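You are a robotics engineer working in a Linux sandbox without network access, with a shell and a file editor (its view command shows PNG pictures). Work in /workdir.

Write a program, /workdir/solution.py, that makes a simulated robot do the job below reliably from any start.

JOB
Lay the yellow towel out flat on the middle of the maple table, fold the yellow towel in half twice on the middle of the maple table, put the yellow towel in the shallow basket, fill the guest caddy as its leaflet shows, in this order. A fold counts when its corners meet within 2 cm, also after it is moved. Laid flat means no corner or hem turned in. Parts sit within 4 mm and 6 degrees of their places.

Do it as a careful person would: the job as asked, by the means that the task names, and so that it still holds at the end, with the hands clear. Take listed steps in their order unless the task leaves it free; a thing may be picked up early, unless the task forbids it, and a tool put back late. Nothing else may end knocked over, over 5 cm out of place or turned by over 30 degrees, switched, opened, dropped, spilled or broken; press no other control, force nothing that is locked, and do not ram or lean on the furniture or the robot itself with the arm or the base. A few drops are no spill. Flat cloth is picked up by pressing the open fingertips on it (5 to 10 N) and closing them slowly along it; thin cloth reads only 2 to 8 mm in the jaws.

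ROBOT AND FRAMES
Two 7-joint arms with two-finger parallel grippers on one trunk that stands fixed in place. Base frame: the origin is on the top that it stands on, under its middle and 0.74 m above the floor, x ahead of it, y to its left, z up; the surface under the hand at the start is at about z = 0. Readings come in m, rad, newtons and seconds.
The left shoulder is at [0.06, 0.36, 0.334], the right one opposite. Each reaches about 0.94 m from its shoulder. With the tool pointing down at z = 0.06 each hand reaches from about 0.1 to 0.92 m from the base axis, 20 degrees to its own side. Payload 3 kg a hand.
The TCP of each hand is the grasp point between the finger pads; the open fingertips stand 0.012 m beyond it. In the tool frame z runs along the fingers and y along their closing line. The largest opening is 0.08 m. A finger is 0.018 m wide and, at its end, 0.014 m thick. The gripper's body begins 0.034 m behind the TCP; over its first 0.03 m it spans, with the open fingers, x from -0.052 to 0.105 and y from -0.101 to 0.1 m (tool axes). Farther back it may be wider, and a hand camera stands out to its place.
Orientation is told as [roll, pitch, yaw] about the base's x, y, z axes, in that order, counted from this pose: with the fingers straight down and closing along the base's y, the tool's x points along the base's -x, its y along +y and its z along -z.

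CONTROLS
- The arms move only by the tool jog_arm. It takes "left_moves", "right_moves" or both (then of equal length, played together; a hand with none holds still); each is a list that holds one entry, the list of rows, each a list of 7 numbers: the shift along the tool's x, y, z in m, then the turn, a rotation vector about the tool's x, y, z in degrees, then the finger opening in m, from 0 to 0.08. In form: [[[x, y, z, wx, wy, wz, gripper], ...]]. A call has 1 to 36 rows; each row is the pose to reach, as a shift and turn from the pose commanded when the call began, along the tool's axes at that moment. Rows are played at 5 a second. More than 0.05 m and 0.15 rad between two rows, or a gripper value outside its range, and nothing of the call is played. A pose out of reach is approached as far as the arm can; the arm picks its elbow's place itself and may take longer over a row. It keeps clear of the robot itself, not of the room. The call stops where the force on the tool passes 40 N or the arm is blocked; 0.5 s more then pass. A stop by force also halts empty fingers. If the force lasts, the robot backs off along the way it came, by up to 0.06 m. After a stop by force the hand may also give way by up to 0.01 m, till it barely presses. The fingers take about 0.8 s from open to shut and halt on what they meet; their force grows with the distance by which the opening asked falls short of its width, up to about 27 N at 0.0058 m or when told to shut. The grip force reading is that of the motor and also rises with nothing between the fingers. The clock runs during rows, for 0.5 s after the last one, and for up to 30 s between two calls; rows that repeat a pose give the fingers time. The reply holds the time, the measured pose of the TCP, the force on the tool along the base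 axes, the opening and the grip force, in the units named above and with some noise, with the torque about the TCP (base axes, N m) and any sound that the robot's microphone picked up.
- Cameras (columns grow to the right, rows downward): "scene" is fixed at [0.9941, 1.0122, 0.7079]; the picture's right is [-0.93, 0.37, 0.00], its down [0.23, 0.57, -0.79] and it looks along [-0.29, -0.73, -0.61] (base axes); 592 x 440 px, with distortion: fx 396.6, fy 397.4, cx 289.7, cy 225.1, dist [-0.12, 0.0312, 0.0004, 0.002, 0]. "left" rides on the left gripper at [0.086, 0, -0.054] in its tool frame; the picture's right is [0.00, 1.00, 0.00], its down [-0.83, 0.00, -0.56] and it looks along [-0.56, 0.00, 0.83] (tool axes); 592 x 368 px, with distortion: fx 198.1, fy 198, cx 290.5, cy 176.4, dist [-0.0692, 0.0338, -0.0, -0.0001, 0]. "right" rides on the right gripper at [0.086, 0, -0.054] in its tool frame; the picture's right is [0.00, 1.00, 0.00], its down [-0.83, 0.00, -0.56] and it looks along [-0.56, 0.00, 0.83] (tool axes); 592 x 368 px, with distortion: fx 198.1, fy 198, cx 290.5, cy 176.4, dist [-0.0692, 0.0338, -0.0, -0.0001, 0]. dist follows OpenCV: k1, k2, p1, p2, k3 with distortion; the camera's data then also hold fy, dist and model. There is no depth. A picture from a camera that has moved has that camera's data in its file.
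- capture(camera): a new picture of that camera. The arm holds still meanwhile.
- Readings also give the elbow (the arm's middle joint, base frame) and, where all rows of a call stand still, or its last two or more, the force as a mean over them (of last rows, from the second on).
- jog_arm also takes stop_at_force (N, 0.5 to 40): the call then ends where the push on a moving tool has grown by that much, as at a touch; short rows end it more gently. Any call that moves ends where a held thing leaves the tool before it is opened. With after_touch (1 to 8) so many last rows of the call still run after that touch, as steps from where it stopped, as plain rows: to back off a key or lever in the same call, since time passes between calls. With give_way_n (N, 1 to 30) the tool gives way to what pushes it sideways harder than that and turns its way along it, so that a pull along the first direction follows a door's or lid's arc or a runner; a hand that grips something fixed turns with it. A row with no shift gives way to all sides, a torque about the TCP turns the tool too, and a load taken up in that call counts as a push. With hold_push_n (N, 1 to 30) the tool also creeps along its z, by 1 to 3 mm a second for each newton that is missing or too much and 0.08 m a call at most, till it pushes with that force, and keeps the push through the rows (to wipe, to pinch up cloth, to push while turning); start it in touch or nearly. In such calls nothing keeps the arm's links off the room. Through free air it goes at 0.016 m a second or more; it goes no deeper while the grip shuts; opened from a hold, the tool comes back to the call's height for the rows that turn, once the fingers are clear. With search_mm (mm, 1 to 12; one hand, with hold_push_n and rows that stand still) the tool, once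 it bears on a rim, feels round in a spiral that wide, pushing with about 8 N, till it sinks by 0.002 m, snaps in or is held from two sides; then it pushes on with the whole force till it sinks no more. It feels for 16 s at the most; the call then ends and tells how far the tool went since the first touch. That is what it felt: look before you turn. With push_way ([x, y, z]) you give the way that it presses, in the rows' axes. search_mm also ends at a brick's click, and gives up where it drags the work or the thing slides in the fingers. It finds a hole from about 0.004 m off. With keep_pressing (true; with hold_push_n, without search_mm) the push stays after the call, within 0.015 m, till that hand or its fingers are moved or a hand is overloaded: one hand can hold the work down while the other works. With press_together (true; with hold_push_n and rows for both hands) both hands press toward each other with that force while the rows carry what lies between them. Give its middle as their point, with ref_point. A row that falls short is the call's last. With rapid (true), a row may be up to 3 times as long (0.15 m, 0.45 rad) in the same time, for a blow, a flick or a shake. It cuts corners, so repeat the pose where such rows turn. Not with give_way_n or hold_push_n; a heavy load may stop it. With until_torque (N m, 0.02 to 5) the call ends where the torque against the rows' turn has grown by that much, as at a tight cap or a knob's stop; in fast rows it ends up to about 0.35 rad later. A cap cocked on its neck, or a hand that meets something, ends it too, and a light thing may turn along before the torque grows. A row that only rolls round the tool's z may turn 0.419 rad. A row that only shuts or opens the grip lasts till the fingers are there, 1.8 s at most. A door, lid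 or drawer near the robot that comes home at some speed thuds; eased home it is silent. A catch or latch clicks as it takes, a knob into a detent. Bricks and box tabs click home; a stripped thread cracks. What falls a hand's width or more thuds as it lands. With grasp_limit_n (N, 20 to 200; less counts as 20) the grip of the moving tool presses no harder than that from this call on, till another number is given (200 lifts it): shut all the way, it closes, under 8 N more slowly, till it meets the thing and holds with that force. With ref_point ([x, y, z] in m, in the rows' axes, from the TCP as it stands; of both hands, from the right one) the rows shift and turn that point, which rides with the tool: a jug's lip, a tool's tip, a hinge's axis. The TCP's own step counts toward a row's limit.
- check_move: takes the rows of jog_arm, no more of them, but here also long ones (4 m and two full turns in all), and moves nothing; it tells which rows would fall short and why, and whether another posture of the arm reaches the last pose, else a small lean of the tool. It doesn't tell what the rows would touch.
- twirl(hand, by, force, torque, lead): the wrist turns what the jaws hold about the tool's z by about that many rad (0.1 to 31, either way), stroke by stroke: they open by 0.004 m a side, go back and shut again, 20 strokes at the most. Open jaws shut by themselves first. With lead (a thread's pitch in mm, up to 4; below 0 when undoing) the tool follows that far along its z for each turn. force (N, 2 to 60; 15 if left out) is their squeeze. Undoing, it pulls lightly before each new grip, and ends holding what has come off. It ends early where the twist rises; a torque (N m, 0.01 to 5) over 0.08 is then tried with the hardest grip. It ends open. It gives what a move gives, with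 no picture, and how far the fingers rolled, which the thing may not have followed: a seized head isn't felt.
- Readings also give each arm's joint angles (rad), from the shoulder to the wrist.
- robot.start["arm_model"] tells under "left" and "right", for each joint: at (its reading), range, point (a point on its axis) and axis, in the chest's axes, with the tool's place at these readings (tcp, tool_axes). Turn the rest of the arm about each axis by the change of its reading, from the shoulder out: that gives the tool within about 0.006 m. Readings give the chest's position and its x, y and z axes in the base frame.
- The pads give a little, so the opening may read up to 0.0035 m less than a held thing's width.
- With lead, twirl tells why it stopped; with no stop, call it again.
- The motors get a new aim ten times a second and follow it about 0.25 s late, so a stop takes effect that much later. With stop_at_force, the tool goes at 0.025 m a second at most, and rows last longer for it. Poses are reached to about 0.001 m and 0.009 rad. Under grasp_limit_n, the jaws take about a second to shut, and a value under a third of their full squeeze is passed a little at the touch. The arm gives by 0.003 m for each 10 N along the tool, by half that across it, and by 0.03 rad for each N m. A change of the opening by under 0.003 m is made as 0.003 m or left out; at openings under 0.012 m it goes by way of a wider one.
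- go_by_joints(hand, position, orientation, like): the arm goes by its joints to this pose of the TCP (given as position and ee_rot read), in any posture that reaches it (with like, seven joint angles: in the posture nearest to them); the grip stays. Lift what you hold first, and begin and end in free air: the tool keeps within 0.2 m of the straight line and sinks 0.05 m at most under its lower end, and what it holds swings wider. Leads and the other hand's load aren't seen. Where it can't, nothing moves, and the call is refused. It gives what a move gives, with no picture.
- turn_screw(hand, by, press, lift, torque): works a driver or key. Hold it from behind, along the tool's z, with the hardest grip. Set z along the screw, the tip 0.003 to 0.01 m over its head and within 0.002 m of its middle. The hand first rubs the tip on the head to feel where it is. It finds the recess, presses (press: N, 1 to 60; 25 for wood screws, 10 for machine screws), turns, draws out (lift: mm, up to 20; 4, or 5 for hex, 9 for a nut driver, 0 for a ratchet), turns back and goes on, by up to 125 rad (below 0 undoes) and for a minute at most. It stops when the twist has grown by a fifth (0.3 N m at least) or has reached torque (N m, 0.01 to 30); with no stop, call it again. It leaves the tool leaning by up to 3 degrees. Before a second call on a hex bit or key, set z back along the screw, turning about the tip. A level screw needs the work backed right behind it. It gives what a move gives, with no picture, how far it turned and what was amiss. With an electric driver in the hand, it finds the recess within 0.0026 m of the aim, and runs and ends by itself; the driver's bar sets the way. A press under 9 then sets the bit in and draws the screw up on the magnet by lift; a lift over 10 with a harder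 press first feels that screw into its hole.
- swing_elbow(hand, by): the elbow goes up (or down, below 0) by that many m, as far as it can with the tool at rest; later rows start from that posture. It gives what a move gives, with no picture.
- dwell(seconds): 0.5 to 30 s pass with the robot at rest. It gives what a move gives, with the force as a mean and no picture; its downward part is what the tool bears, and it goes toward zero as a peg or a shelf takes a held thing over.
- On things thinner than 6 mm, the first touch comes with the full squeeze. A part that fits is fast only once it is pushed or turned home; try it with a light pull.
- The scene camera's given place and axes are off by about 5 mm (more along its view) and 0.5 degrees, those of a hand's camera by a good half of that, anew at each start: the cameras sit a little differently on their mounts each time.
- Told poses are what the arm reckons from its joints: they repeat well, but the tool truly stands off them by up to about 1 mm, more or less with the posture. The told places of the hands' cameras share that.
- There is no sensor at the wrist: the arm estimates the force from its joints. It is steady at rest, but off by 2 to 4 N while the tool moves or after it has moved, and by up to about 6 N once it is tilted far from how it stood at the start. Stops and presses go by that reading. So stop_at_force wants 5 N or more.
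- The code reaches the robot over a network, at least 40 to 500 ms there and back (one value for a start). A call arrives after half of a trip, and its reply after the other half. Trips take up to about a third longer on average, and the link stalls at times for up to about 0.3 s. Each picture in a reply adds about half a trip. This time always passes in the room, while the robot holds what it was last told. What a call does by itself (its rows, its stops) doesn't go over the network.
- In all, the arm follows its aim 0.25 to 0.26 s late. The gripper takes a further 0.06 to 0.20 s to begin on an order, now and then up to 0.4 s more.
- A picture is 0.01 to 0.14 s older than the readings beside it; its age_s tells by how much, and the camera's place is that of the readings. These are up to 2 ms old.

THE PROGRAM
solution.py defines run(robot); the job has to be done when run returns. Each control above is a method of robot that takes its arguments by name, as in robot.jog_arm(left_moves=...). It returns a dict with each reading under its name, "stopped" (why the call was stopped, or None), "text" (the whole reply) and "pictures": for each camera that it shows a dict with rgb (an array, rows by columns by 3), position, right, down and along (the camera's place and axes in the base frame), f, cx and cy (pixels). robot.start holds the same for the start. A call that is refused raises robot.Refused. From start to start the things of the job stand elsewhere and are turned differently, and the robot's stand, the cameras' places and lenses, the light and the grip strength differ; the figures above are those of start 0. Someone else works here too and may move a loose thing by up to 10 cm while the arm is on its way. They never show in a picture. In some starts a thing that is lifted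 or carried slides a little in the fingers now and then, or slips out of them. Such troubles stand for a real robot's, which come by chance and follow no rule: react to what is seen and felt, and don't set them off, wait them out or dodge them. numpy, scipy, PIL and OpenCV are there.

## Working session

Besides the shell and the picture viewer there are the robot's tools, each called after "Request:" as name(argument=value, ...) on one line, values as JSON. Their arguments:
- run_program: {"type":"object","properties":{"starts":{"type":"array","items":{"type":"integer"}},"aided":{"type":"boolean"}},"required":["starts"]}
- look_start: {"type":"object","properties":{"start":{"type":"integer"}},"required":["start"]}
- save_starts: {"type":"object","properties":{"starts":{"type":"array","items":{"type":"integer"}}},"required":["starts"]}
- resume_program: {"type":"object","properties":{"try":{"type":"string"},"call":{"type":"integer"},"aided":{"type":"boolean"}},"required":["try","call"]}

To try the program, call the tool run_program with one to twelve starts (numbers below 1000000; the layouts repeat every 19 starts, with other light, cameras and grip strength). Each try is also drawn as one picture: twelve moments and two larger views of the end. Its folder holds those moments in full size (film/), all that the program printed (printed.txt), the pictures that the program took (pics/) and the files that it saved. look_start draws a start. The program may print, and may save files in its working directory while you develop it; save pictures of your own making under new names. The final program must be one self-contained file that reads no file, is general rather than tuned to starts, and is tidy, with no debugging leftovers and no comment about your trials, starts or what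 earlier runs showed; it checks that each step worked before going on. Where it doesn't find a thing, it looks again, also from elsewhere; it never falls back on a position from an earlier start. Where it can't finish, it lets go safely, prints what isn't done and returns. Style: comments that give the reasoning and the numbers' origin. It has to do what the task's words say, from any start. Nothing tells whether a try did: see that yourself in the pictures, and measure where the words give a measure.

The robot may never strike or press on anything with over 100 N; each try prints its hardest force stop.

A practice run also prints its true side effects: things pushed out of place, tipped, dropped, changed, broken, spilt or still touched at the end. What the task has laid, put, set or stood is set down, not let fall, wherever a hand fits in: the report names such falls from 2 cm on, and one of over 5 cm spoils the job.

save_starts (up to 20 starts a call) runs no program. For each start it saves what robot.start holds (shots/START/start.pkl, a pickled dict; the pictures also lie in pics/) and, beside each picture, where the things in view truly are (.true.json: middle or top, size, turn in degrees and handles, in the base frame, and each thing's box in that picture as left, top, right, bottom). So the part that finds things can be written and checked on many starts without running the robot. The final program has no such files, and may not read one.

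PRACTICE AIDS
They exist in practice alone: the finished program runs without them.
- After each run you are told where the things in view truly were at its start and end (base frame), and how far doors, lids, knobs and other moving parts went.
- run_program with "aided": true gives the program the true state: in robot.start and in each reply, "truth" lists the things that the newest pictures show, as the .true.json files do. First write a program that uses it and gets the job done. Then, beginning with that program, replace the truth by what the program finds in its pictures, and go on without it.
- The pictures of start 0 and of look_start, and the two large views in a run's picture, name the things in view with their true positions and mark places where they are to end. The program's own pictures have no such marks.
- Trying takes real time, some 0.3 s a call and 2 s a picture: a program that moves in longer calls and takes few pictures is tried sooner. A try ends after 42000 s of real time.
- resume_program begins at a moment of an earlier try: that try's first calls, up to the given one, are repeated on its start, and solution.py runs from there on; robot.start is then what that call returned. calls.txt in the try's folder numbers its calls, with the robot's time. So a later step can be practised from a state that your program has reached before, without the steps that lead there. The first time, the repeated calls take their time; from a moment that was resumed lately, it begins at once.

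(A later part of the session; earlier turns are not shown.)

```bash
cd /workdir; ls runs | tail -15; ls dev | grep src_; for r in 072 073; do for d in runs/$r*/; do echo $d; done; done | head -30; cat dev/t24.py
```

```text
076_start1309
076_start1311
076_start1312
077_start1400
077_start1401
077_start1402
077_start1403
077_start1404
077_start1405
077_start1406
077_start1407
077_start1408
077_start1409
077_start1410
077_start1411
src_047
src_057
src_058
src_059
src_067
src_070
src_071
src_072
src_073
src_074
src_075
src_076
src_077
runs/072_start900/
runs/072_start901/
runs/072_start902/
runs/072_start903/
runs/072_start904/
runs/072_start905/
runs/072_start906/
runs/072_start907/
runs/072_start908/
runs/072_start909/
runs/072_start910/
runs/072_start911/
runs/073_start1001/
runs/073_start1002/
runs/073_start1003/
runs/073_start1005/
runs/073_start1006/
runs/073_start1007/
runs/073_start1008/
runs/073_start1009/
runs/073_start1011/
runs/073_start1012/
runs/073_start1013/
runs/073_start1018/
import glob,re,sys,numpy as np
from scipy import optimize
np.set_printoptions(linewidth=200,suppress=True)
# corners from bottom to top, relative to the mean of the inner two: (out from crease 2, along out from crease 1)
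T,B=[],[]; quiet=len(sys.argv)>2
I=lambda a:' '.join('%3d'%round(x) for x in a)
for f in sorted(glob.glob('/workdir/runs/%s_*/log.txt'%sys.argv[1])):
    L=[l for l in open(f) if 'merit' not in l]; name=f.split('/')[3][9:]; last=None
    for i,l in enumerate(L):
        if l.startswith('check') and '[[' in L[i-1]:
            C=np.array(eval(re.search(r'\[\[.*\]\]',L[i-1]).group()),float); w=l.split(); lay=int(w[1]); mid=np.array(eval(w[4]))*1000; ang=float(w[5])
            if last is not None and lay==last[0] and np.abs(C-last[1]).max()<3: continue
            last=lay,C; chk='%s f%.0f'%(np.round(eval(w[2])).astype(int),float(w[3]))
            u=np.array([np.cos(np.radians(ang)),np.sin(np.radians(ang))]); v=np.array([-u[1],u[0]])
            if lay==4:
                o=np.argsort(C[:,2]); t,h=o[3],o[2]
                if (t-h)%2==0: h=o[1]
                C=C[[(h+2)%4,(t+2)%4,h,t]]; m=C[:,:2].mean(0)-mid; u*=np.sign(m@u); v*=np.sign(m@v); D=C[:,:2]-C[1:3,:2].mean(0)
                d=np.linalg.norm(C[:,None,:2]-C[:,:2],axis=-1); b=C[:,2].min()>8
                if d.max()<35: (B if b else T).append(np.c_[D@v,D@u])
                if not quiet: print(name,'    B' if b else '  4  ','out',I(D@v),' along',I(D@u),' gap %.0f'%d.max(),chk)
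            elif lay==2 and not quiet: print(name,'2',L[i-1].split('GAP2')[-1].strip()[:30],chk)
T,B=np.array(T),np.array(B)
for n,X in(('table',T),('basket',B)): print(n,len(X),'mean out',I(X.mean(0)[:,0]),'along',I(X.mean(0)[:,1]),'sd out',I(X.std(0)[:,0]),'along',I(X.std(0)[:,1]))
def gaps(X,p):
    a,s,b,d=p; k=136/208
    Y=X+np.array([[s,-a-k*s],[0,0],[0,0],[-s,-a+k*s]])+np.array([[b,d],[b,d],[0,0],[0,0]])
    return np.linalg.norm(Y[:,:,None]-Y[:,None],axis=-1).max(axis=(1,2))
for mask in([1,0,0,0],[1,1,0,0],[1,0,1,0],[1,1,1,1]):
    r=optimize.minimize(lambda p:np.mean(gaps(B,p*mask)**4)+np.mean(gaps(T,p*mask)**4),np.ones(4)*3,method='Powell').x*mask
    print('a,s,b,d',I(r),'T',I(gaps(T,r)),'B',I(gaps(B,r)))
for r in([6,5,2,4],[6,5,4,6],[7,4,4,6],[8,4,4,6],[7,4,4,4]): print(r,'T',I(gaps(T,r)),'B',I(gaps(B,r)))
```

```bash
cd /workdir; for r in 072 073 076 077; do echo == $r; grep -H "^S " runs/${r}_*/log.txt | grep -E "S (start|open)" | sed 's/runs\///; s/\/log.txt//' | cut -c1-110; done; diff dev/src_073/5_towel.py src/5_towel.py | head -150
```

```text
== 072
072_start903:S start out -17   0   0   2 | along   4   0   0   3 | z   3   3   9  19 | gap 19 | in 298 144 tcp
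072_start903:S open  out -14   1  -1   1 | along   5   0   0  -3 | z  11  12  19  29 | gap 17 | in 101  93 tcp
072_start905:S start out -15   1  -1 -11 | along   5   0   0   9 | z   3   6  12  21 | gap 17 | in 292 151 tcp
072_start907:S start out -18  -1   1   1 | along   4   0   0   4 | z   3   3   9  19 | gap 19 | in 285 144 tcp
072_start907:S open  out  -9   0   0  -3 | along   2   0   0  -4 | z  11  15  21  33 | gap 10 | in  98 107 tcp
072_start908:S start out -16  -2   2  -2 | along   6   0   0   8 | z   3   7  12  20 | gap 20 | in -29 139 tcp
072_start908:S open  out  50  -2   2   1 | along -27   1  -1   8 | z  15  12  19  27 | gap 60 | in  96  85 tcp
072_start909:S start out -13  -2   2 -10 | along   5  -1   1  14 | z   3   6  11  19 | gap 17 | in 290 150 tcp
072_start909:S open  out -12   0   0 -14 | along   0   0   0  10 | z  11  15  20  30 | gap 17 | in  98  88 tcp
072_start910:S start out -11  -7   7   8 | along   3   0   0   2 | z   3   7   8  16 | gap 19 | in 300 134 tcp
072_start911:S start out -24   0   0   1 | along  11   1  -1   5 | z   3   3   9  17 | gap 27 | in 295 143 tcp
072_start911:S open  out -24  -1   1   3 | along  12   1  -1   1 | z  11  11  17  26 | gap 29 | in  92 100 tcp
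== 073
073_start1001:S start out -16  -4   4   1 | along   7   1  -1   5 | z   3   5   9  19 | gap 21 | in 294 150 tc
073_start1001:S open  out -19   0   0  -3 | along   5   0   0   1 | z  11  12  18  28 | gap 20 | in 101 100 tc
073_start1002:S start out -16  -2   2  -6 | along   4   0   0  12 | z   3   7  12  20 | gap 18 | in 281 159 tc
073_start1002:S open  out -18   0   0 -14 | along   3   1  -1   9 | z  11  11  18  29 | gap 19 | in  93 105 tc
073_start1003:S start out -12  -3   3   1 | along  -1   0   0   7 | z   3   7  13  19 | gap 16 | in -30 151 tc
073_start1003:S open  out  -8  -2   2   0 | along  -7   1  -1   8 | z  11  16  21  27 | gap 17 | in  97  90 tc
073_start1005:S start out -12  -2   2  -6 | along   1   1  -1   1 | z   3   7  12  20 | gap 14 | in 298 141 tc
073_start1005:S open  out  -5   0   0 -13 | along  -3  -1   1   4 | z  11  16  22  28 | gap 14 | in 101 101 tc
073_start1006:S start out -18  -2   2  -3 | along   2  -1   1   6 | z   3   7  13  20 | gap 20 | in 295 146 tc
073_start1006:S open  out  -7  -1   1 -11 | along  -5   1  -1   9 | z  11  17  23  27 | gap 16 | in  95 102 tc
073_start1007:S start out -16   0   0   1 | along   6   0   0   8 | z   3   3   9  16 | gap 18 | in 272 156 tc
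073_start1007:S open  out   0   2  -2  -9 | along   9   1  -1   4 | z  11  17  23  30 | gap 11 | in  97 101 tc
073_start1007:S start out -18  -2   2  -1 | along   7   0   0   8 | z   3   3   8  17 | gap 21 | in 270 156 tc
073_start1008:S start out -13  -3   3  -2 | along   4  -1   1   9 | z   3   5  11  17 | gap 16 | in 291 152 tc
073_start1008:S open  out -56  -1   1 -11 | along -20   1  -1  13 | z  11  11  17  26 | gap 60 | in  90 102 tc
073_start1009:S start out -20  -1   1  -5 | along   5  -3   3   9 | z   3   4   9  20 | gap 21 | in 293 148 tc
073_start1009:S open  out -21   0   0 -12 | along   3  -2   2   8 | z  11  11  16  27 | gap 21 | in  91 103 tc
073_start1011:S start out -12  -8   8   7 | along   5   1  -1   6 | z   3   7   9  18 | gap 21 | in 284 153 tc
073_start1011:S open  out  21  -5   5   5 | along  -2   0   0   3 | z  12  16  21  30 | gap 26 | in  92 100 tc
073_start1012:S start out -14  -4   4  -2 | along   3  -1   1   7 | z   3   6  10  19 | gap 18 | in 283 155 tc
073_start1012:S open  out  -2  -2   2 -14 | along   2  -1   1  11 | z  11  17  22  28 | gap 19 | in  91 103 tc
073_start1013:S start out -13  -3   3  -1 | along   4   1  -1   6 | z   3   6  12  19 | gap 16 | in 296 147 tc
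073_start1013:S open  out  -7  -1   1 -14 | along   4   0   0  12 | z  11  15  22  28 | gap 19 | in  91 104 tc
073_start1018:S start out -28   0   0  -2 | along  11  -1   1   8 | z   3   3  10  15 | gap 30 | in 294 142 tc
073_start1018:S open  out -25   0   0 -12 | along   7  -1   1  11 | z  11  12  20  25 | gap 26 | in  92 102 tc
== 076
076_start1301:S start out -13   0   0  -7 | along   5   0   0   6 | z   3   8  14  19 | gap 14 | in 287 145 tc
076_start1301:S open  out -14   0   0 -16 | along   3   0   0   9 | z  11  15  21  27 | gap 19 | in  93 105 tc
076_start1302:S start out -10  -4   4  -1 | along   2   1  -1   9 | z   3   7  12  18 | gap 14 | in 290 150 tc
076_start1302:S open  out   2  -1   1 -14 | along  -3  -1   1  11 | z  11  16  22  27 | gap 22 | in  91 105 tc
076_start1303:S start out -16  -1   1   0 | along   5   1  -1   5 | z   3   4   9  18 | gap 19 | in 297 156 tc
076_start1303:S open  out -20   0   0  -2 | along   3   0   0   1 | z  11  11  17  29 | gap 21 | in  99 103 tc
076_start1304:S start out -13  -3   3  -4 | along   3   0   0   2 | z   3   6  11  18 | gap 16 | in 297 148 tc
076_start1304:S open  out -12   0   0 -14 | along  -4   0   0   6 | z  11  14  20  29 | gap 15 | in  97 104 tc
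076_start1306:S start out -12   0   0 -13 | along   5   0   0  13 | z   3   6  12  20 | gap 18 | in 286 150 tc
076_start1306:S open  out  -4   0   0 -17 | along   5  -1   1   8 | z  11  16  22  30 | gap 19 | in  99 104 tc
076_start1307:S start out -15  -3   3  -1 | along   2  -1   1   7 | z   3   7  13  19 | gap 18 | in -32 152 tc
076_start1307:S open  out  58   0   0   4 | along -32  -2   2  11 | z  17  16  21  27 | gap 69 | in  99  83 tc
076_start1308:S start out -14  -3   3 -15 | along   6   0   0  12 | z   3   4   8  20 | gap 22 | in 288 162 tc
076_start1308:S open  out  -9  -1   1 -18 | along  -1   0   0  10 | z  11  16  22  29 | gap 21 | in  98 104 tc
076_start1309:S start out -11  -1   1 -11 | along   3  -1   1  12 | z   3   5  10  20 | gap 17 | in 290 166 tc
076_start1309:S open  out  -7  -1   1 -15 | along   4  -1   1   9 | z  11  14  19  31 | gap 18 | in  98  99 tc
076_start1311:S start out  -8  -2   2  -3 | along   4   1  -1   5 | z   3   8  12  22 | gap 12 | in 276 146 tc
076_start1311:S open  out -16   0   0 -14 | along   4   3  -3   6 | z  11  11  17  33 | gap 18 | in  95 105 tc
076_start1312:S start out -16   0   0  -2 | along   4   0   0   5 | z   3   3   9  19 | gap 17 | in 291 162 tc
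076_start1312:S open  out -22   1  -1 -13 | along   5   0   0  -2 | z  11  11  17  28 | gap 23 | in 102 104 tc
== 077
077_start1403:S start out -12   0   0 -11 | along   5  -1   1  13 | z   3   4  10  20 | gap 18 | in 286 158 tc
077_start1403:S open  out -21  -1   1 -14 | along   8  -1   1  12 | z  11  11  17  29 | gap 23 | in  97 101 tc
077_start1403:S open  out -24  -1   1 -14 | along  11   0   0  11 | z  11  11  16  28 | gap 28 | in  89 102 tc
077_start1404:S start out -16  -2   2 -12 | along   9   1  -1  12 | z   3   4  12  19 | gap 21 | in 291 157 tc
077_start1404:S open  out -10  -1   1 -15 | along   2   1  -1  11 | z  11  15  21  28 | gap 20 | in  91 104 tc
077_start1404:S open  out  -6   0   0 -16 | along  -1   2  -2  13 | z  11  16  23  28 | gap 22 | in  93 103 tc
077_start1405:S start out -10  -1   1 -13 | along   1  -1   1  11 | z   3   7  12  21 | gap 18 | in 292 159 tc
077_start1405:S open  out  -4   0   0 -16 | along   2  -1   1  10 | z  11  15  21  31 | gap 19 | in  96 102 tc
077_start1405:S open  out  -8   0   0 -15 | along   3  -2   2   9 | z  11  15  20  33 | gap 18 | in  98  85 tc
077_start1406:S start out -15  -1   1  -1 | along   4   0   0   6 | z   3   4   9  20 | gap 16 | in 271 146 tc
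077_start1406:S open  out -22  -1   1  -5 | along   5  -1   1   6 | z  12  11  16  29 | gap 22 | in  92  97 tc
077_start1406:S open  out -24   0   0 -11 | along   5  -2   2   6 | z  11  11  16  32 | gap 25 | in  97 101 tc
077_start1407:S start out -12  -1   1 -13 | along   2  -1   1  12 | z   3  10  16  20 | gap 18 | in 288 159 tc
077_start1407:S open  out -11   0   0 -14 | along   3  -1   1  12 | z  11  19  25  28 | gap 19 | in  90 104 tc
077_start1407:S open  out  -5   0   0 -15 | along   1  -1   1   9 | z  11  19  25  28 | gap 18 | in  98  86 tc
077_start1408:S start out -11  -3   3 -14 | along  -2   3  -3   8 | z   3   8  12  23 | gap 21 | in 296 144 tc
077_start1408:S open  out  -6  -1   1 -15 | along   0   1  -1   8 | z  11  17  23  32 | gap 18 | in  97 102 tc
077_start1408:S open  out  -4   0   0 -15 | along  -2   1  -1   6 | z  11  17  22  31 | gap 17 | in 102  89 tc
077_start1409:S start out -16   0   0 -15 | along   6   0   0  12 | z   3   6  12  20 | gap 20 | in 281 165 tc
077_start1409:S open  out -21   0   0 -16 | along   8  -1   1   9 | z  11  13  19  29 | gap 23 | in 100 102 tc
077_start1409:S open  out -22  -1   1 -15 | along   9  -1   1   8 | z  11  12  18  29 | gap 24 | in  94 103 tc
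077_start1410:S start out -10   0   0  -9 | along   3  -1   1  12 | z   3   5  12  21 | gap 16 | in 281 162 tc
077_start1410:S open  out  -5   1  -1 -11 | along   3  -2   2  11 | z  11  13  20  30 | gap 18 | in  94 100 tc
077_start1410:S open  out  -5   0   0 -15 | along   2  -2   2  13 | z  11  15  20  30 | gap 21 | in  94  99 tc
077_start1411:S start out -16  -3   3  -1 | along   6  -1   1   3 | z   3   8  13  19 | gap 20 | in 289 144 tc
077_start1411:S open  out  -8   0   0 -10 | along   5   1  -1   3 | z  11  17  23  28 | gap 11 | in  95 102 tc
077_start1411:S open  out  -5   0   0 -16 | along   5   1  -1   6 | z  12  18  23  29 | gap 18 | in  97 104 tc
14a15
> LEDGE = 0.0195  # how far a layer may stick out from under the top one: the job allows 2 cm
67,68c68,70
<     def pinch(self, poses, kind):
<         """Presses the open fingertips on the cloth and closes them along it."""
---
>     def pinch(self, poses, kind, ahead=(0, 0)):
>         """Presses the open fingertips on the cloth and closes them along it.  If a way ahead
>         is given, the hands draw back so that their rear fingers stay where they are."""
77,78c79,81
<             if not robot.play({h: [Pose(robot.point(h), robot.axes(h), grip) for grip in grips] for h in poses},
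<                               hold_push_n=kind.push):
---
>             backs = [at(ahead, 0) * min(opening - grip, max(opening - 0.02, 0)) / 2 for grip in grips]
>             if not robot.play({h: [Pose(robot.point(h) - back, robot.axes(h), grip) for back, grip in zip(backs, grips)]
>                                for h in poses}, hold_push_n=kind.push):
87,88c90
<         """Opening under pressure undoes a pinch.  If a way ahead is given, the hands follow
<         it so that their rear fingers stay where they are."""
---
>         """Opening under pressure, with the same way ahead, undoes a pinch."""
158,161c160,164
<         """The towel's rectangle and its flaw.  In views from opposite sides the errors of
<         the camera's mounting and of the assumed height cancel."""
<         boxes, flaws = zip(*(fit_cloth(self.look(xy, z, yaw - turn)[1]) for turn in (0, 180)))
<         return Box(*(np.mean(values, axis=0) for values in zip(*boxes))), np.mean(flaws)
---
>         """The towel's rectangle, its flaw and the pictures.  In views from opposite sides the
>         errors of the camera's mounting and of the assumed height cancel."""
>         pictures, outlines = zip(*(self.look(xy, z, yaw - turn) for turn in (0, 180)))
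>         boxes, flaws = zip(*map(fit_cloth, outlines))
>         return Box(*(np.mean(values, axis=0) for values in zip(*boxes))), np.mean(flaws), pictures
176,177c179
<                 pose = Pose(at(xy, CORNER.z), pointing(yaw, tilt))
<                 body = pose.point + hand_underside(CORNER.opening) @ pose.axes.T
---
>                 pose = Pose(at(xy, CORNER.z), pointing(yaw, tilt), CORNER.opening)
179,180c181,182
<                         and robot.arm[hand].stretch(*pose[:2]) < 0.695 and self.room.clearance(body) > 0.004):
<                     options.append((abs(tilt) + 0.08 * abs(held + 0.1 * PULL[hand]), pose, held))
---
>                         and robot.arm[hand].stretch(*pose[:2]) < 0.695 and self.room.clearance(pose) > 0.004):
>                     options.append((abs(tilt) + 0.08 * abs(held + 0.1 * PULL[hand]), Pose(*pose[:2]), held))
274c276
<         self.together(self.abreast(yaws, self.y_wide, span, [(x - 0.3, 0.26), (x - 0.2, 0.18), (x - 0.09, 0.08), (x - 0.05, 0.03)]),
---
>         self.together(self.abreast(yaws, self.y_wide, span, [(x - 0.32, 0.26), (x - 0.22, 0.18), (x - 0.11, 0.08), (x - 0.075, 0.03)]),
279,280c281,283
<         """Grips for the two ends of a long hem that nothing lies on, or None.  The fingers
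<         close along the hem, for a pleat across the pull holds best."""
---
>         """Grips for the two ends of a long hem that nothing lies on and whether it is the
>         near hem, or None.  The fingers close along the hem, for a pleat across the pull
>         holds best."""
288,289c291,293
<                     hems.append((tip.flaw + min(ends, 3) + 20 * abs(length - 0.405) - 10 * clear + 2 * points[:, 0].mean(), points))
<         for cost, points in sorted(hems, key=lambda hem: hem[0]):
---
>                     cost = tip.flaw + min(ends, 3) + 20 * abs(length - 0.405) - 10 * clear + 2 * points[:, 0].mean()
>                     hems.append((cost, points, tip.sides[1 - side]))
>         for cost, points, to_cloth in sorted(hems, key=lambda hem: hem[0]):
295c299
<                 return grips
---
>                 return grips, to_cloth @ way(bearing(left - right) - 90) > 0
298c302
<     def lay_by_hem(self, grips, nearly_flat):
---
>     def lay_by_hem(self, grips, last):
300,301c304,306
<         that was not held comes out straight, so a first lay leaves that one on the near side
<         for the last lay, which draws the towel in over the table's edge."""
---
>         that was not held comes out straight, so a first lay leaves that one on the near side.
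>         The last lay draws the towel in over the table's edge, by the near hem only: the far
>         one would end turned in."""
307,308c312
<         if nearly_flat:
<             self.together(self.abreast(yaws, y, span, [(x + 0.035, 0.31)]), rest=6)  # till it stops swinging
---
>         if last:
310a315,318
>             # The right hand ends beside the bottles, and turns if it has less than 1 cm there.
>             yaws[RIGHT] += max((0, 15, -15, 30, -30), key=lambda turn: min(0.01, self.room.clearance(
>                 self.robot.reach(RIGHT, (near, y - span / 2, 0.022), yaws[RIGHT] + turn, CORNER.opening))))
>             self.together(self.abreast(yaws, y, span, [(x + 0.035, 0.31)]), rest=6)  # till it stops swinging
312c320,322
<             path = [(x - 0.32, 0.3), (x - 0.29, 0.26), (x - 0.06, 0.04), (x - 0.03, 0.025)]
---
>             # A whole hem spans 0.31.  With less, a flap may fall ahead and must not pass the edge.
>             end = x - (0.055 if span > 0.295 else 0.1)
>             path = [(x - 0.33, 0.3), (x - 0.31, 0.26), (end - 0.03, 0.04), (end, 0.025)]
316a327
>         """Rounded corners alone make a flaw of up to 14 mm, one that is tucked in makes more."""
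318c329
<         return (share_open(outline) > 0.93 and flaw < 0.018 and (box.half > TOWEL_HALF - [0.011, 0.006]).all()
---
>         return (share_open(outline) > 0.93 and flaw < 0.0155 and (box.half > TOWEL_HALF - [0.011, 0.006]).all()
322c333
<         """Looks and acts until the towel lies flat in its place."""
---
>         """Lays the towel anew, again and again, until it is seen to lie flat in its place."""
324c335
<         for _ in range(24):
---
>         for lays in range(24):
327c338
<                 if self.lies_flat(outline):
---
>                 if lays and self.lies_flat(outline):
330,332c341,345
<                 grips = self.misses < 4 and (share > 0.8 or share > before + 0.08) and self.long_hem(picture, outline)
<                 if grips:
<                     self.lay_by_hem(grips, share > 0.72)
---
>                 hem = self.misses < 4 and (share > 0.8 or share > before + 0.08) and self.long_hem(picture, outline)
>                 if hem:
>                     grips, near = hem
>                     note(' by hem', share, near)  #DBG
>                     self.lay_by_hem(grips, near and share > 0.72)
335c348
<                 before = share if grips else 0.0
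---
>                 before = share if hem else 0.0
346,349c359,364
<         box, flaw = self.measure(self.box.middle, layers * LAYER - 0.003)
<         note('check', layers, (box.half - self.box.half) * 2000, flaw * 1000, box.middle, box.angle)  #DBG
<         flaws, sizes = {1: (0.018, 0.009), 2: (0.016, 0.005), 4: (0.013, 0.0045)}[layers]
<         if flaw > flaws or not (np.abs(box.half - self.box.half) < sizes).all():
---
>         z = layers * LAYER - 0.003
>         box, flaw, pictures = self.measure(self.box.middle, z)
>         note('check', layers, (box.half - self.box.half) * 2000, flaw * 1000, box.middle, box.angle, 'ledge', layers > 1 and ledge(pictures, box, 0, z) * 1000)  #DBG
>         flaws, sizes = {1: (0.018, 0.009), 2: (0.012, 0.005), 4: (0.015, 0.0045)}[layers]
>         if (flaw > flaws or not (np.abs(box.half - self.box.half) < sizes).all()
>                 or layers == 4 and ledge(pictures, box, 0, z) > LEDGE):
364,365c379,383
<         angle = nearest(box.angle + 90, 90 - 90 * side, 180)
<         line, high, y = box.middle, length + 0.028, self.y_fold + span / 2
---
>         # The bend at the fingers draws the lowest layer in by about its thickness.  So the half
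>         # that ends below gets 2.5 mm more, and the first fold is set 5 mm askew towards the side
>         # that the second will take to the bottom.
>         angle = nearest(box.angle + 90, 90 - 90 * side, 180) - (0.7 * side if layers == 1 else 0)
>         line, high, y = box.middle + 0.0025 * way(angle - 90), length + 0.028, self.y_fold + span / 2
402c420,421
<         self.pinch(back_to_back(line, kind.z, span, box.angle, lean), kind)
---
>         # A finger that moved on the loose side would drag the top layer in.
>         self.pinch(back_to_back(line, kind.z, span, box.angle, lean), kind, way(box.angle + 90))
```

```bash
cd /workdir; for r in 077; do for d in runs/${r}_*; do echo $d; grep -E "^S |^smooth" $d/log.txt | grep -v "S back" | head -6 | cut -c1-130; done; done; for r in 073; do for d in runs/${r}_*; do echo $d; grep -E "^S |^smooth" $d/log.txt | head -7 | cut -c1-130; done; done
```

```text
runs/077_start1400
runs/077_start1401
runs/077_start1402
runs/077_start1403
S start out -12   0   0 -11 | along   5  -1   1  13 | z   3   4  10  20 | gap 18 | in 286 158 tcp 302.6 w 39.8 45.6 open 0.28 t=34
S pinch out -13   0   0 -14 | along   3  -1   1  13 | z   3   5  13  20 | gap 20 | in  92  70 tcp 25.5 w 19.0 17.7 open 0.18 t=358
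S drag  out -23  -1   1 -14 | along   8   0   0  10 | z  11  12  17  28 | gap 25 | in  97  70 tcp 45.1 w 18.0 15.6 open 0.18 t=367
S down  out -22  -1   1 -14 | along   8   0   0  11 | z  11  11  17  28 | gap 24 | in  96  70 tcp 40.0 w 18.0 15.6 open 0.18 t=374
S open  out -21  -1   1 -14 | along   8  -1   1  12 | z  11  11  17  29 | gap 23 | in  97 101 tcp 116.4 w 79.6 79.9 open 0.26 t=38
smooth [5.9,-2.1] 15.98 13.01 ledge 15
runs/077_start1404
S start out -16  -2   2 -12 | along   9   1  -1  12 | z   3   4  12  19 | gap 21 | in 291 157 tcp 302.7 w 40.0 45.9 open 0.28 t=37
S pinch out -17  -2   2 -15 | along   6   1  -1   9 | z   3   9  16  28 | gap 20 | in  94  68 tcp 26.8 w 17.3 20.0 open 0.17 t=384
S drag  out -11  -2   2 -16 | along   2   1  -1  13 | z  11  15  20  27 | gap 22 | in  92  74 tcp 45.2 w 16.0 18.0 open 0.17 t=392
S down  out -10  -1   1 -16 | along   2   1  -1  13 | z  11  15  21  28 | gap 22 | in  92  74 tcp 39.4 w 16.0 18.0 open 0.17 t=396
S open  out -10  -1   1 -15 | along   2   1  -1  11 | z  11  15  21  28 | gap 20 | in  91 104 tcp 116.4 w 79.9 79.9 open 0.27 t=40
smooth [6.3,-3.3] 12.93 4.522 ledge 18
runs/077_start1405
S start out -10  -1   1 -13 | along   1  -1   1  11 | z   3   7  12  21 | gap 18 | in 292 159 tcp 302.4 w 40.5 45.6 open 0.28 t=32
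S pinch out -10   0   0 -13 | along   1  -2   2   9 | z   3   8  14  23 | gap 17 | in  95  65 tcp 25.1 w 17.9 19.0 open 0.17 t=340
S drag  out  -3   0   0 -15 | along   2  -1   1   9 | z  11  16  21  29 | gap 18 | in  96  71 tcp 44.5 w 16.8 16.0 open 0.18 t=349
S down  out  -4   0   0 -18 | along   2  -1   1   9 | z  11  16  21  33 | gap 21 | in  97  71 tcp 36.4 w 16.8 16.0 open 0.18 t=354
S open  out  -4   0   0 -16 | along   2  -1   1  10 | z  11  15  21  31 | gap 19 | in  96 102 tcp 116.0 w 79.9 80.1 open 0.26 t=35
smooth [6.0,-9.0] 13.78 13.39 ledge 17
runs/077_start1406
S start out -15  -1   1  -1 | along   4   0   0   6 | z   3   4   9  20 | gap 16 | in 271 146 tcp 303.1 w 40.0 45.7 open 0.27 t=38
S pinch out -17  -1   1  -5 | along   1  -1   1   4 | z   3   6  12  26 | gap 18 | in  96  61 tcp 26.2 w 17.3 17.0 open 0.16 t=402
S drag  out -22   0   0  -4 | along   2  -2   2   6 | z  13  11  16  26 | gap 22 | in  97  62 tcp 45.7 w 16.5 16.5 open 0.16 t=412
S down  out -23   0   0  -3 | along   1  -2   2   4 | z  11  11  16  26 | gap 23 | in  96  62 tcp 38.2 w 16.5 16.5 open 0.16 t=419
S open  out -22  -1   1  -5 | along   5  -1   1   6 | z  12  11  16  29 | gap 22 | in  92  97 tcp 115.5 w 80.0 79.5 open 0.27 t=42
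smooth [4.4,1.3] 10.49 -0.5674 ledge 8
runs/077_start1407
S start out -12  -1   1 -13 | along   2  -1   1  12 | z   3  10  16  20 | gap 18 | in 288 159 tcp 302.8 w 40.2 45.8 open 0.28 t=39
S pinch out -12   0   0 -10 | along   1  -1   1   9 | z   2   9  15  17 | gap 14 | in  93  59 tcp 25.7 w 18.5 16.6 open 0.17 t=403
S drag  out -11  -1   1 -15 | along   2  -1   1  10 | z  11  19  25  28 | gap 18 | in  92  71 tcp 45.3 w 17.3 14.8 open 0.18 t=411
S down  out -11   0   0 -15 | along   3  -1   1  12 | z  11  19  25  28 | gap 20 | in  91  71 tcp 38.8 w 17.2 14.7 open 0.18 t=416
S open  out -11   0   0 -14 | along   3  -1   1  12 | z  11  19  25  28 | gap 19 | in  90 104 tcp 116.3 w 79.7 80.0 open 0.26 t=42
smooth [4.7,-1.8] 11.96 4.95 ledge 18
runs/077_start1408
S start out -11  -3   3 -14 | along  -2   3  -3   8 | z   3   8  12  23 | gap 21 | in 296 144 tcp 303.2 w 40.0 46.2 open 0.28 t=38
S pinch out -11  -3   3 -13 | along  -4   3  -3   5 | z   3   9  15  25 | gap 18 | in  96  65 tcp 26.1 w 16.6 16.6 open 0.17 t=394
S drag  out  -5   0   0 -14 | along   0   2  -2   8 | z  11  17  23  29 | gap 17 | in  96  69 tcp 46.9 w 15.5 15.2 open 0.17 t=403
S down  out  -6   0   0 -16 | along   0   2  -2   8 | z  11  17  22  31 | gap 19 | in  96  71 tcp 40.0 w 15.5 15.2 open 0.17 t=408
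S open  out  -6  -1   1 -15 | along   0   1  -1   8 | z  11  17  23  32 | gap 18 | in  97 102 tcp 116.6 w 79.9 79.9 open 0.26 t=41
smooth [4.0,-5.9] 12.38 7.294 ledge 17
runs/077_start1409
S start out -16   0   0 -15 | along   6   0   0  12 | z   3   6  12  20 | gap 20 | in 281 165 tcp 303.2 w 40.0 45.9 open 0.28 t=35
S pinch out -16  -1   1 -17 | along   4   0   0  10 | z   3   7  13  20 | gap 20 | in  95  69 tcp 25.2 w 14.8 15.5 open 0.19 t=365
S drag  out -22   0   0 -17 | along   7  -1   1   6 | z  11  15  20  28 | gap 23 | in 102  69 tcp 44.1 w 14.4 13.7 open 0.18 t=374
S down  out -21   0   0 -18 | along   6  -1   1   7 | z  11  14  20  32 | gap 22 | in 102  68 tcp 37.8 w 14.4 13.7 open 0.18 t=379
S open  out -21   0   0 -16 | along   8  -1   1   9 | z  11  13  19  29 | gap 23 | in 100 102 tcp 116.5 w 79.9 79.9 open 0.25 t=38
smooth [3.0,-4.4] 12.57 12.37 ledge 17
runs/077_start1410
S start out -10   0   0  -9 | along   3  -1   1  12 | z   3   5  12  21 | gap 16 | in 281 162 tcp 302.8 w 40.3 46.6 open 0.28 t=29
S pinch out -10   1  -1 -12 | along   2  -2   2  10 | z   3   6  16  23 | gap 18 | in  94  65 tcp 25.6 w 18.1 18.5 open 0.16 t=304
S drag  out  -4   0   0 -12 | along   3  -2   2   8 | z  11  13  20  28 | gap 17 | in  97  69 tcp 44.8 w 17.0 17.4 open 0.16 t=312
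S down  out  -5   1  -1 -13 | along   4  -2   2  11 | z  11  14  21  30 | gap 19 | in  94  68 tcp 39.3 w 17.0 17.4 open 0.16 t=316
S open  out  -5   1  -1 -11 | along   3  -2   2  11 | z  11  13  20  30 | gap 18 | in  94 100 tcp 117.0 w 79.5 79.9 open 0.27 t=32
smooth [5.6,-3.6] 11.43 3.844 ledge 15
runs/077_start1411
S start out -16  -3   3  -1 | along   6  -1   1   3 | z   3   8  13  19 | gap 20 | in 289 144 tcp 303.2 w 39.8 46.3 open 0.27 t=39
S pinch out -13  -3   3  -3 | along   4   0   0   0 | z   4  13  19  28 | gap 16 | in  96  60 tcp 25.8 w 18.7 17.7 open 0.16 t=407
S drag  out  -8   0   0  -7 | along   4   1  -1   0 | z  12  18  24  32 | gap 9 | in  98  67 tcp 44.6 w 17.7 16.4 open 0.16 t=416
S down  out  -7   0   0  -8 | along   5   1  -1   2 | z  13  19  24  35 | gap 9 | in  97  67 tcp 39.5 w 17.7 16.4 open 0.16 t=423
S open  out  -8   0   0 -10 | along   5   1  -1   3 | z  11  17  23  28 | gap 11 | in  95 102 tcp 116.0 w 80.1 79.6 open 0.27 t=42
smooth [4.6,-1.6] 10.3 7.132 ledge 12
runs/073_start1001
S start out -16  -4   4   1 | along   7   1  -1   5 | z   3   5   9  19 | gap 21 | in 294 150 tcp 302.8 w 40.0 46.1 open 0.28 t=31
S pinch out -17  -3   3  -2 | along   3   0   0   4 | z   2   8  13  25 | gap 20 | in  98  63 tcp 24.8 w 20.5 18.1 open 0.18 t=334
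S hang  out -10  -3   3  11 | along   5  -1   1  -2 | z  77  59  64  73 | gap 22 | in  99  19 tcp 143.6 w 16.7 17.8 open 0.12 t=33
S down  out -18   0   0  -5 | along   6   0   0  -1 | z  11  13  19  35 | gap 19 | in 102  67 tcp 37.8 w 17.1 16.9 open 0.18 t=342
S open  out -19   0   0  -3 | along   5   0   0   1 | z  11  12  18  28 | gap 20 | in 101 100 tcp 115.0 w 80.0 80.0 open 0.24 t=34
smooth [2.0,-3.5] 8.07 [18.1,-1.0]
runs/073_start1002
S start out -16  -2   2  -6 | along   4   0   0  12 | z   3   7  12  20 | gap 18 | in 281 159 tcp 303.1 w 40.1 46.4 open 0.28 t=41
S pinch out -13  -2   2 -12 | along   3   0   0   7 | z   3  12  17  33 | gap 15 | in  94  65 tcp 26.7 w 18.8 18.2 open 0.17 t=429
S hang  out -18  -3   3  15 | along  -5   1  -1  11 | z  62  56  63  84 | gap 37 | in  91  21 tcp 144.5 w 18.5 16.8 open 0.11 t=43
S down  out -18   0   0 -16 | along   2   1  -1   9 | z  11  13  19  35 | gap 19 | in  94  72 tcp 39.4 w 18.2 16.6 open 0.17 t=437
S open  out -18   0   0 -14 | along   3   1  -1   9 | z  11  11  18  29 | gap 19 | in  93 105 tcp 116.4 w 79.6 80.0 open 0.23 t=44
smooth [5.6,-23.2] 14.58 [-2.8,-5.1]
S pat   out -18   0   0 -14 | along   2   1  -1   9 | z  11  11  18  29 | gap 18 | in  95  78 tcp 116.0 w 80.0 46.0 open 0.27 t=48
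runs/073_start1003
S start out -12  -3   3   1 | along  -1   0   0   7 | z   3   7  13  19 | gap 16 | in -30 151 tcp 302.5 w 40.0 46.4 open 0.28 t=29
S pinch out  -9  -2   2  -3 | along  -2   0   0   8 | z   3  13  21  29 | gap 12 | in  94  56 tcp 26.9 w 19.4 18.0 open 0.16 t=320
S hang  out -13  -2   2  14 | along  -5   0   0  12 | z  66  69  74  84 | gap 33 | in  93  18 tcp 142.8 w 16.8 17.7 open 0.11 t=32
S down  out  -7  -2   2  -1 | along  -7   2  -2   9 | z  11  17  22  30 | gap 17 | in  97  56 tcp 40.0 w 16.8 17.1 open 0.16 t=327
S open  out  -8  -2   2   0 | along  -7   1  -1   8 | z  11  16  21  27 | gap 17 | in  97  90 tcp 117.5 w 79.5 80.0 open 0.24 t=33
smooth [2.0,-13.6] 13.4 [-2.8,12.9]
S pat   out  -7  -2   2   0 | along  -7   2  -2   9 | z  11  16  21  27 | gap 17 | in  94  84 tcp 116.3 w 80.0 46.1 open 0.26 t=37
runs/073_start1005
S start out -12  -2   2  -6 | along   1   1  -1   1 | z   3   7  12  20 | gap 14 | in 298 141 tcp 302.6 w 40.0 46.4 open 0.27 t=36
S pinch out  -9  -1   1 -11 | along   0   0   0   1 | z   3   9  14  24 | gap 12 | in 100  67 tcp 25.6 w 16.6 17.3 open 0.16 t=380
S hang  out -12  -6   6  15 | along  -1  -1   1   2 | z  52  58  64  83 | gap 27 | in  98  13 tcp 143.3 w 16.0 16.6 open 0.10 t=38
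S down  out  -5   1  -1 -15 | along  -3  -1   1   3 | z  11  16  22  31 | gap 16 | in 101  69 tcp 39.4 w 16.0 16.6 open 0.16 t=388
S open  out  -5   0   0 -13 | along  -3  -1   1   4 | z  11  16  22  28 | gap 14 | in 101 101 tcp 116.2 w 79.7 80.0 open 0.23 t=39
smooth [7.7,-14.0] 20.03 [13.5,11.0]
S pat   out  -5   0   0 -13 | along  -3  -1   1   2 | z  11  16  22  29 | gap 13 | in 102  76 tcp 116.1 w 80.0 45.8 open 0.25 t=43
runs/073_start1006
S start out -18  -2   2  -3 | along   2  -1   1   6 | z   3   7  13  20 | gap 20 | in 295 146 tcp 302.4 w 39.9 46.2 open 0.27 t=35
S pinch out -17  -1   1 -11 | along   1  -1   1   5 | z   3  10  16  25 | gap 18 | in  96  64 tcp 26.3 w 14.3 15.5 open 0.17 t=365
S hang  out -16  -3   3  11 | along  -7  -1   1  13 | z  52  52  54  78 | gap 33 | in  89   9 tcp 142.7 w 13.9 15.1 open 0.10 t=36
S down  out  -8  -2   2 -16 | along  -5   1  -1   8 | z  11  17  23  28 | gap 20 | in  96  70 tcp 39.6 w 13.7 14.6 open 0.17 t=373
S open  out  -7  -1   1 -11 | along  -5   1  -1   9 | z  11  17  23  27 | gap 16 | in  95 102 tcp 117.7 w 79.7 79.7 open 0.23 t=37
smooth [7.1,-23.5] 11.42 [-0.3,-7.8]
S pat   out  -8  -1   1 -12 | along  -5   1  -1   9 | z  11  17  23  27 | gap 16 | in  98  72 tcp 115.9 w 79.9 45.6 open 0.24 t=42
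runs/073_start1007
S start out -16   0   0   1 | along   6   0   0   8 | z   3   3   9  16 | gap 18 | in 272 156 tcp 302.9 w 40.3 45.8 open 0.28 t=31
S pinch out -16   0   0  -7 | along   5  -2   2   5 | z   3   5  12  23 | gap 18 | in  96  68 tcp 26.3 w 18.5 17.4 open 0.18 t=335
S hang  out -12  -5   5  26 | along   8   0   0   5 | z  50  53  61  77 | gap 38 | in  94   4 tcp 144.6 w 17.2 16.1 open 0.11 t=33
S down  out   1   2  -2 -10 | along   9   1  -1   4 | z  11  17  23  30 | gap 13 | in  97  70 tcp 40.2 w 17.2 15.9 open 0.18 t=343
S open  out   0   2  -2  -9 | along   9   1  -1   4 | z  11  17  23  30 | gap 11 | in  97 101 tcp 117.2 w 80.0 80.0 open 0.22 t=34
smooth [2.8,-32.3] 24.28 [3.7,-1.7]
S pat   out  -1   1  -1 -10 | along  10   1  -1   4 | z  11  16  22  30 | gap 12 | in  99  64 tcp 118.4 w 79.8 45.9 open 0.23 t=40
runs/073_start1008
S start out -13  -3   3  -2 | along   4  -1   1   9 | z   3   5  11  17 | gap 16 | in 291 152 tcp 303.2 w 40.3 45.8 open 0.28 t=48
S pinch out -11  -2   2 -11 | along   4   0   0  11 | z   4   8  17  27 | gap 16 | in  90  67 tcp 27.1 w 18.5 17.5 open 0.17 t=504
S hang  out -29  -4   4  21 | along  -2   1  -1  17 | z  64  59  66  88 | gap 53 | in  86  13 tcp 145.6 w 16.8 17.3 open 0.12 t=50
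S down  out -56  -1   1 -12 | along -19   1  -1  14 | z   9  11  24  31 | gap 60 | in  91  69 tcp 40.1 w 16.6 17.0 open 0.16 t=512
S open  out -56  -1   1 -11 | along -20   1  -1  13 | z  11  11  17  26 | gap 60 | in  90 102 tcp 116.1 w 79.9 79.4 open 0.25 t=51
smooth [6.7,-13.1] 8.622 [5.8,-18.0]
S pat   out -58  -1   1 -12 | along -22   1  -1  12 | z  11  11  17  25 | gap 62 | in  92  91 tcp 115.7 w 79.9 45.6 open 0.27 t=56
runs/073_start1009
S start out -20  -1   1  -5 | along   5  -3   3   9 | z   3   4   9  20 | gap 21 | in 293 148 tcp 303.7 w 39.5 46.0 open 0.27 t=55
S pinch out -20   0   0 -11 | along   3  -3   3   7 | z   3   3   8  24 | gap 20 | in  94  69 tcp 26.5 w 18.2 18.2 open 0.17 t=568
S hang  out -10  -4   4  33 | along   5  -3   3   9 | z  65  54  60  82 | gap 43 | in  90   2 tcp 144.2 w 17.9 17.5 open 0.10 t=57
S down  out -22   0   0 -15 | along   3  -2   2   9 | z  11  11  16  30 | gap 22 | in  92  72 tcp 39.1 w 17.9 16.7 open 0.17 t=575
S open  out -21   0   0 -12 | along   3  -2   2   8 | z  11  11  16  27 | gap 21 | in  91 103 tcp 116.2 w 79.8 80.2 open 0.27 t=58
smooth [3.4,5.7] 16.38 [12.0,-13.0]
runs/073_start1011
S start out -12  -8   8   7 | along   5   1  -1   6 | z   3   7   9  18 | gap 21 | in 284 153 tcp 303.0 w 39.5 45.8 open 0.27 t=31
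S pinch out -12  -7   7   3 | along   4   1  -1  -1 | z   3   8  11  28 | gap 20 | in  95  65 tcp 25.8 w 17.1 16.4 open 0.18 t=330
S hang  out -11  -4   4  28 | along   1   0   0   0 | z  48  61  56  70 | gap 40 | in  90  12 tcp 143.2 w 15.7 15.7 open 0.12 t=33
S down  out  21  -6   6   3 | along  -2   0   0   0 | z  13  17  22  34 | gap 28 | in  94  65 tcp 39.2 w 15.7 15.4 open 0.19 t=338
S open  out  21  -5   5   5 | along  -2   0   0   3 | z  12  16  21  30 | gap 26 | in  92 100 tcp 116.3 w 80.1 79.8 open 0.25 t=34
smooth [5.3,-15.7] 11.45 [3.2,2.7]
S pat   out  21  -6   6   5 | along   1   0   0   3 | z  12  16  21  30 | gap 27 | in 100  63 tcp 117.0 w 79.4 45.8 open 0.25 t=38
runs/073_start1012
S start out -14  -4   4  -2 | along   3  -1   1   7 | z   3   6  10  19 | gap 18 | in 283 155 tcp 302.2 w 39.9 46.5 open 0.26 t=51
S pinch out -12  -3   3 -10 | along   0  -1   1   5 | z   3   9  14  28 | gap 15 | in  96  65 tcp 25.8 w 18.6 20.3 open 0.17 t=529
S hang  out -19  -3   3  20 | along   2   0   0  11 | z  54  59  63  89 | gap 40 | in  92  18 tcp 142.7 w 18.1 18.4 open 0.11 t=53
S down  out  -2  -1   1 -16 | along   2  -1   1  13 | z  11  17  22  30 | gap 21 | in  93  72 tcp 38.1 w 17.8 18.4 open 0.17 t=536
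S open  out  -2  -2   2 -14 | along   2  -1   1  11 | z  11  17  22  28 | gap 19 | in  91 103 tcp 116.9 w 80.0 80.0 open 0.23 t=54
smooth [9.6,-22.4] 14.62 [7.0,-0.5]
S pat   out  -2  -1   1 -14 | along   2  -1   1  11 | z  11  17  22  28 | gap 18 | in  94  75 tcp 118.9 w 80.0 46.0 open 0.24 t=58
runs/073_start1013
S start out -13  -3   3  -1 | along   4   1  -1   6 | z   3   6  12  19 | gap 16 | in 296 147 tcp 302.8 w 40.1 46.5 open 0.28 t=48
S pinch out  -9  -1   1 -14 | along   2   1  -1   5 | z   4  10  18  29 | gap 16 | in  96  64 tcp 25.1 w 17.9 17.4 open 0.16 t=496
S hang  out -10  -4   4  12 | along   0   0   0  13 | z  53  54  59  83 | gap 25 | in  90  18 tcp 142.6 w 17.1 16.8 open 0.11 t=49
S down  out  -7   0   0 -19 | along   4   0   0  13 | z  11  15  22  30 | gap 23 | in  90  73 tcp 38.1 w 16.7 16.5 open 0.17 t=504
S open  out  -7  -1   1 -14 | along   4   0   0  12 | z  11  15  22  28 | gap 19 | in  91 104 tcp 115.6 w 80.0 80.0 open 0.23 t=50
smooth [5.2,-22.5] 15.11 [-0.5,3.1]
S pat   out  -8   0   0 -14 | along   3   0   0  10 | z  11  15  22  28 | gap 18 | in  94  72 tcp 116.0 w 79.5 46.0 open 0.25 t=55
runs/073_start1018
S start out -28   0   0  -2 | along  11  -1   1   8 | z   3   3  10  15 | gap 30 | in 294 142 tcp 303.2 w 40.0 46.4 open 0.27 t=58
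S pinch out -26  -1   1  -5 | along  10  -1   1   9 | z   3   3  15  24 | gap 29 | in  93  64 tcp 25.3 w 20.9 20.5 open 0.18 t=604
S hang  out -14  -3   3   8 | along   9   0   0  13 | z  77  58  62  83 | gap 23 | in  90  17 tcp 145.2 w 19.4 18.7 open 0.11 t=60
S down  out -25   0   0 -14 | along   7   0   0  11 | z  11  13  22  30 | gap 26 | in  92  72 tcp 39.1 w 19.4 18.4 open 0.17 t=613
S open  out -25   0   0 -12 | along   7  -1   1  11 | z  11  12  20  25 | gap 26 | in  92 102 tcp 121.8 w 79.9 79.6 open 0.20 t=61
smooth [7.2,-35.1] 11.66 [-2.2,-2.4]
S pat   out -25   0   0 -13 | along   6   0   0  11 | z  11  12  20  25 | gap 26 | in  95  63 tcp 116.1 w 79.9 45.7 open 0.22 t=67
```

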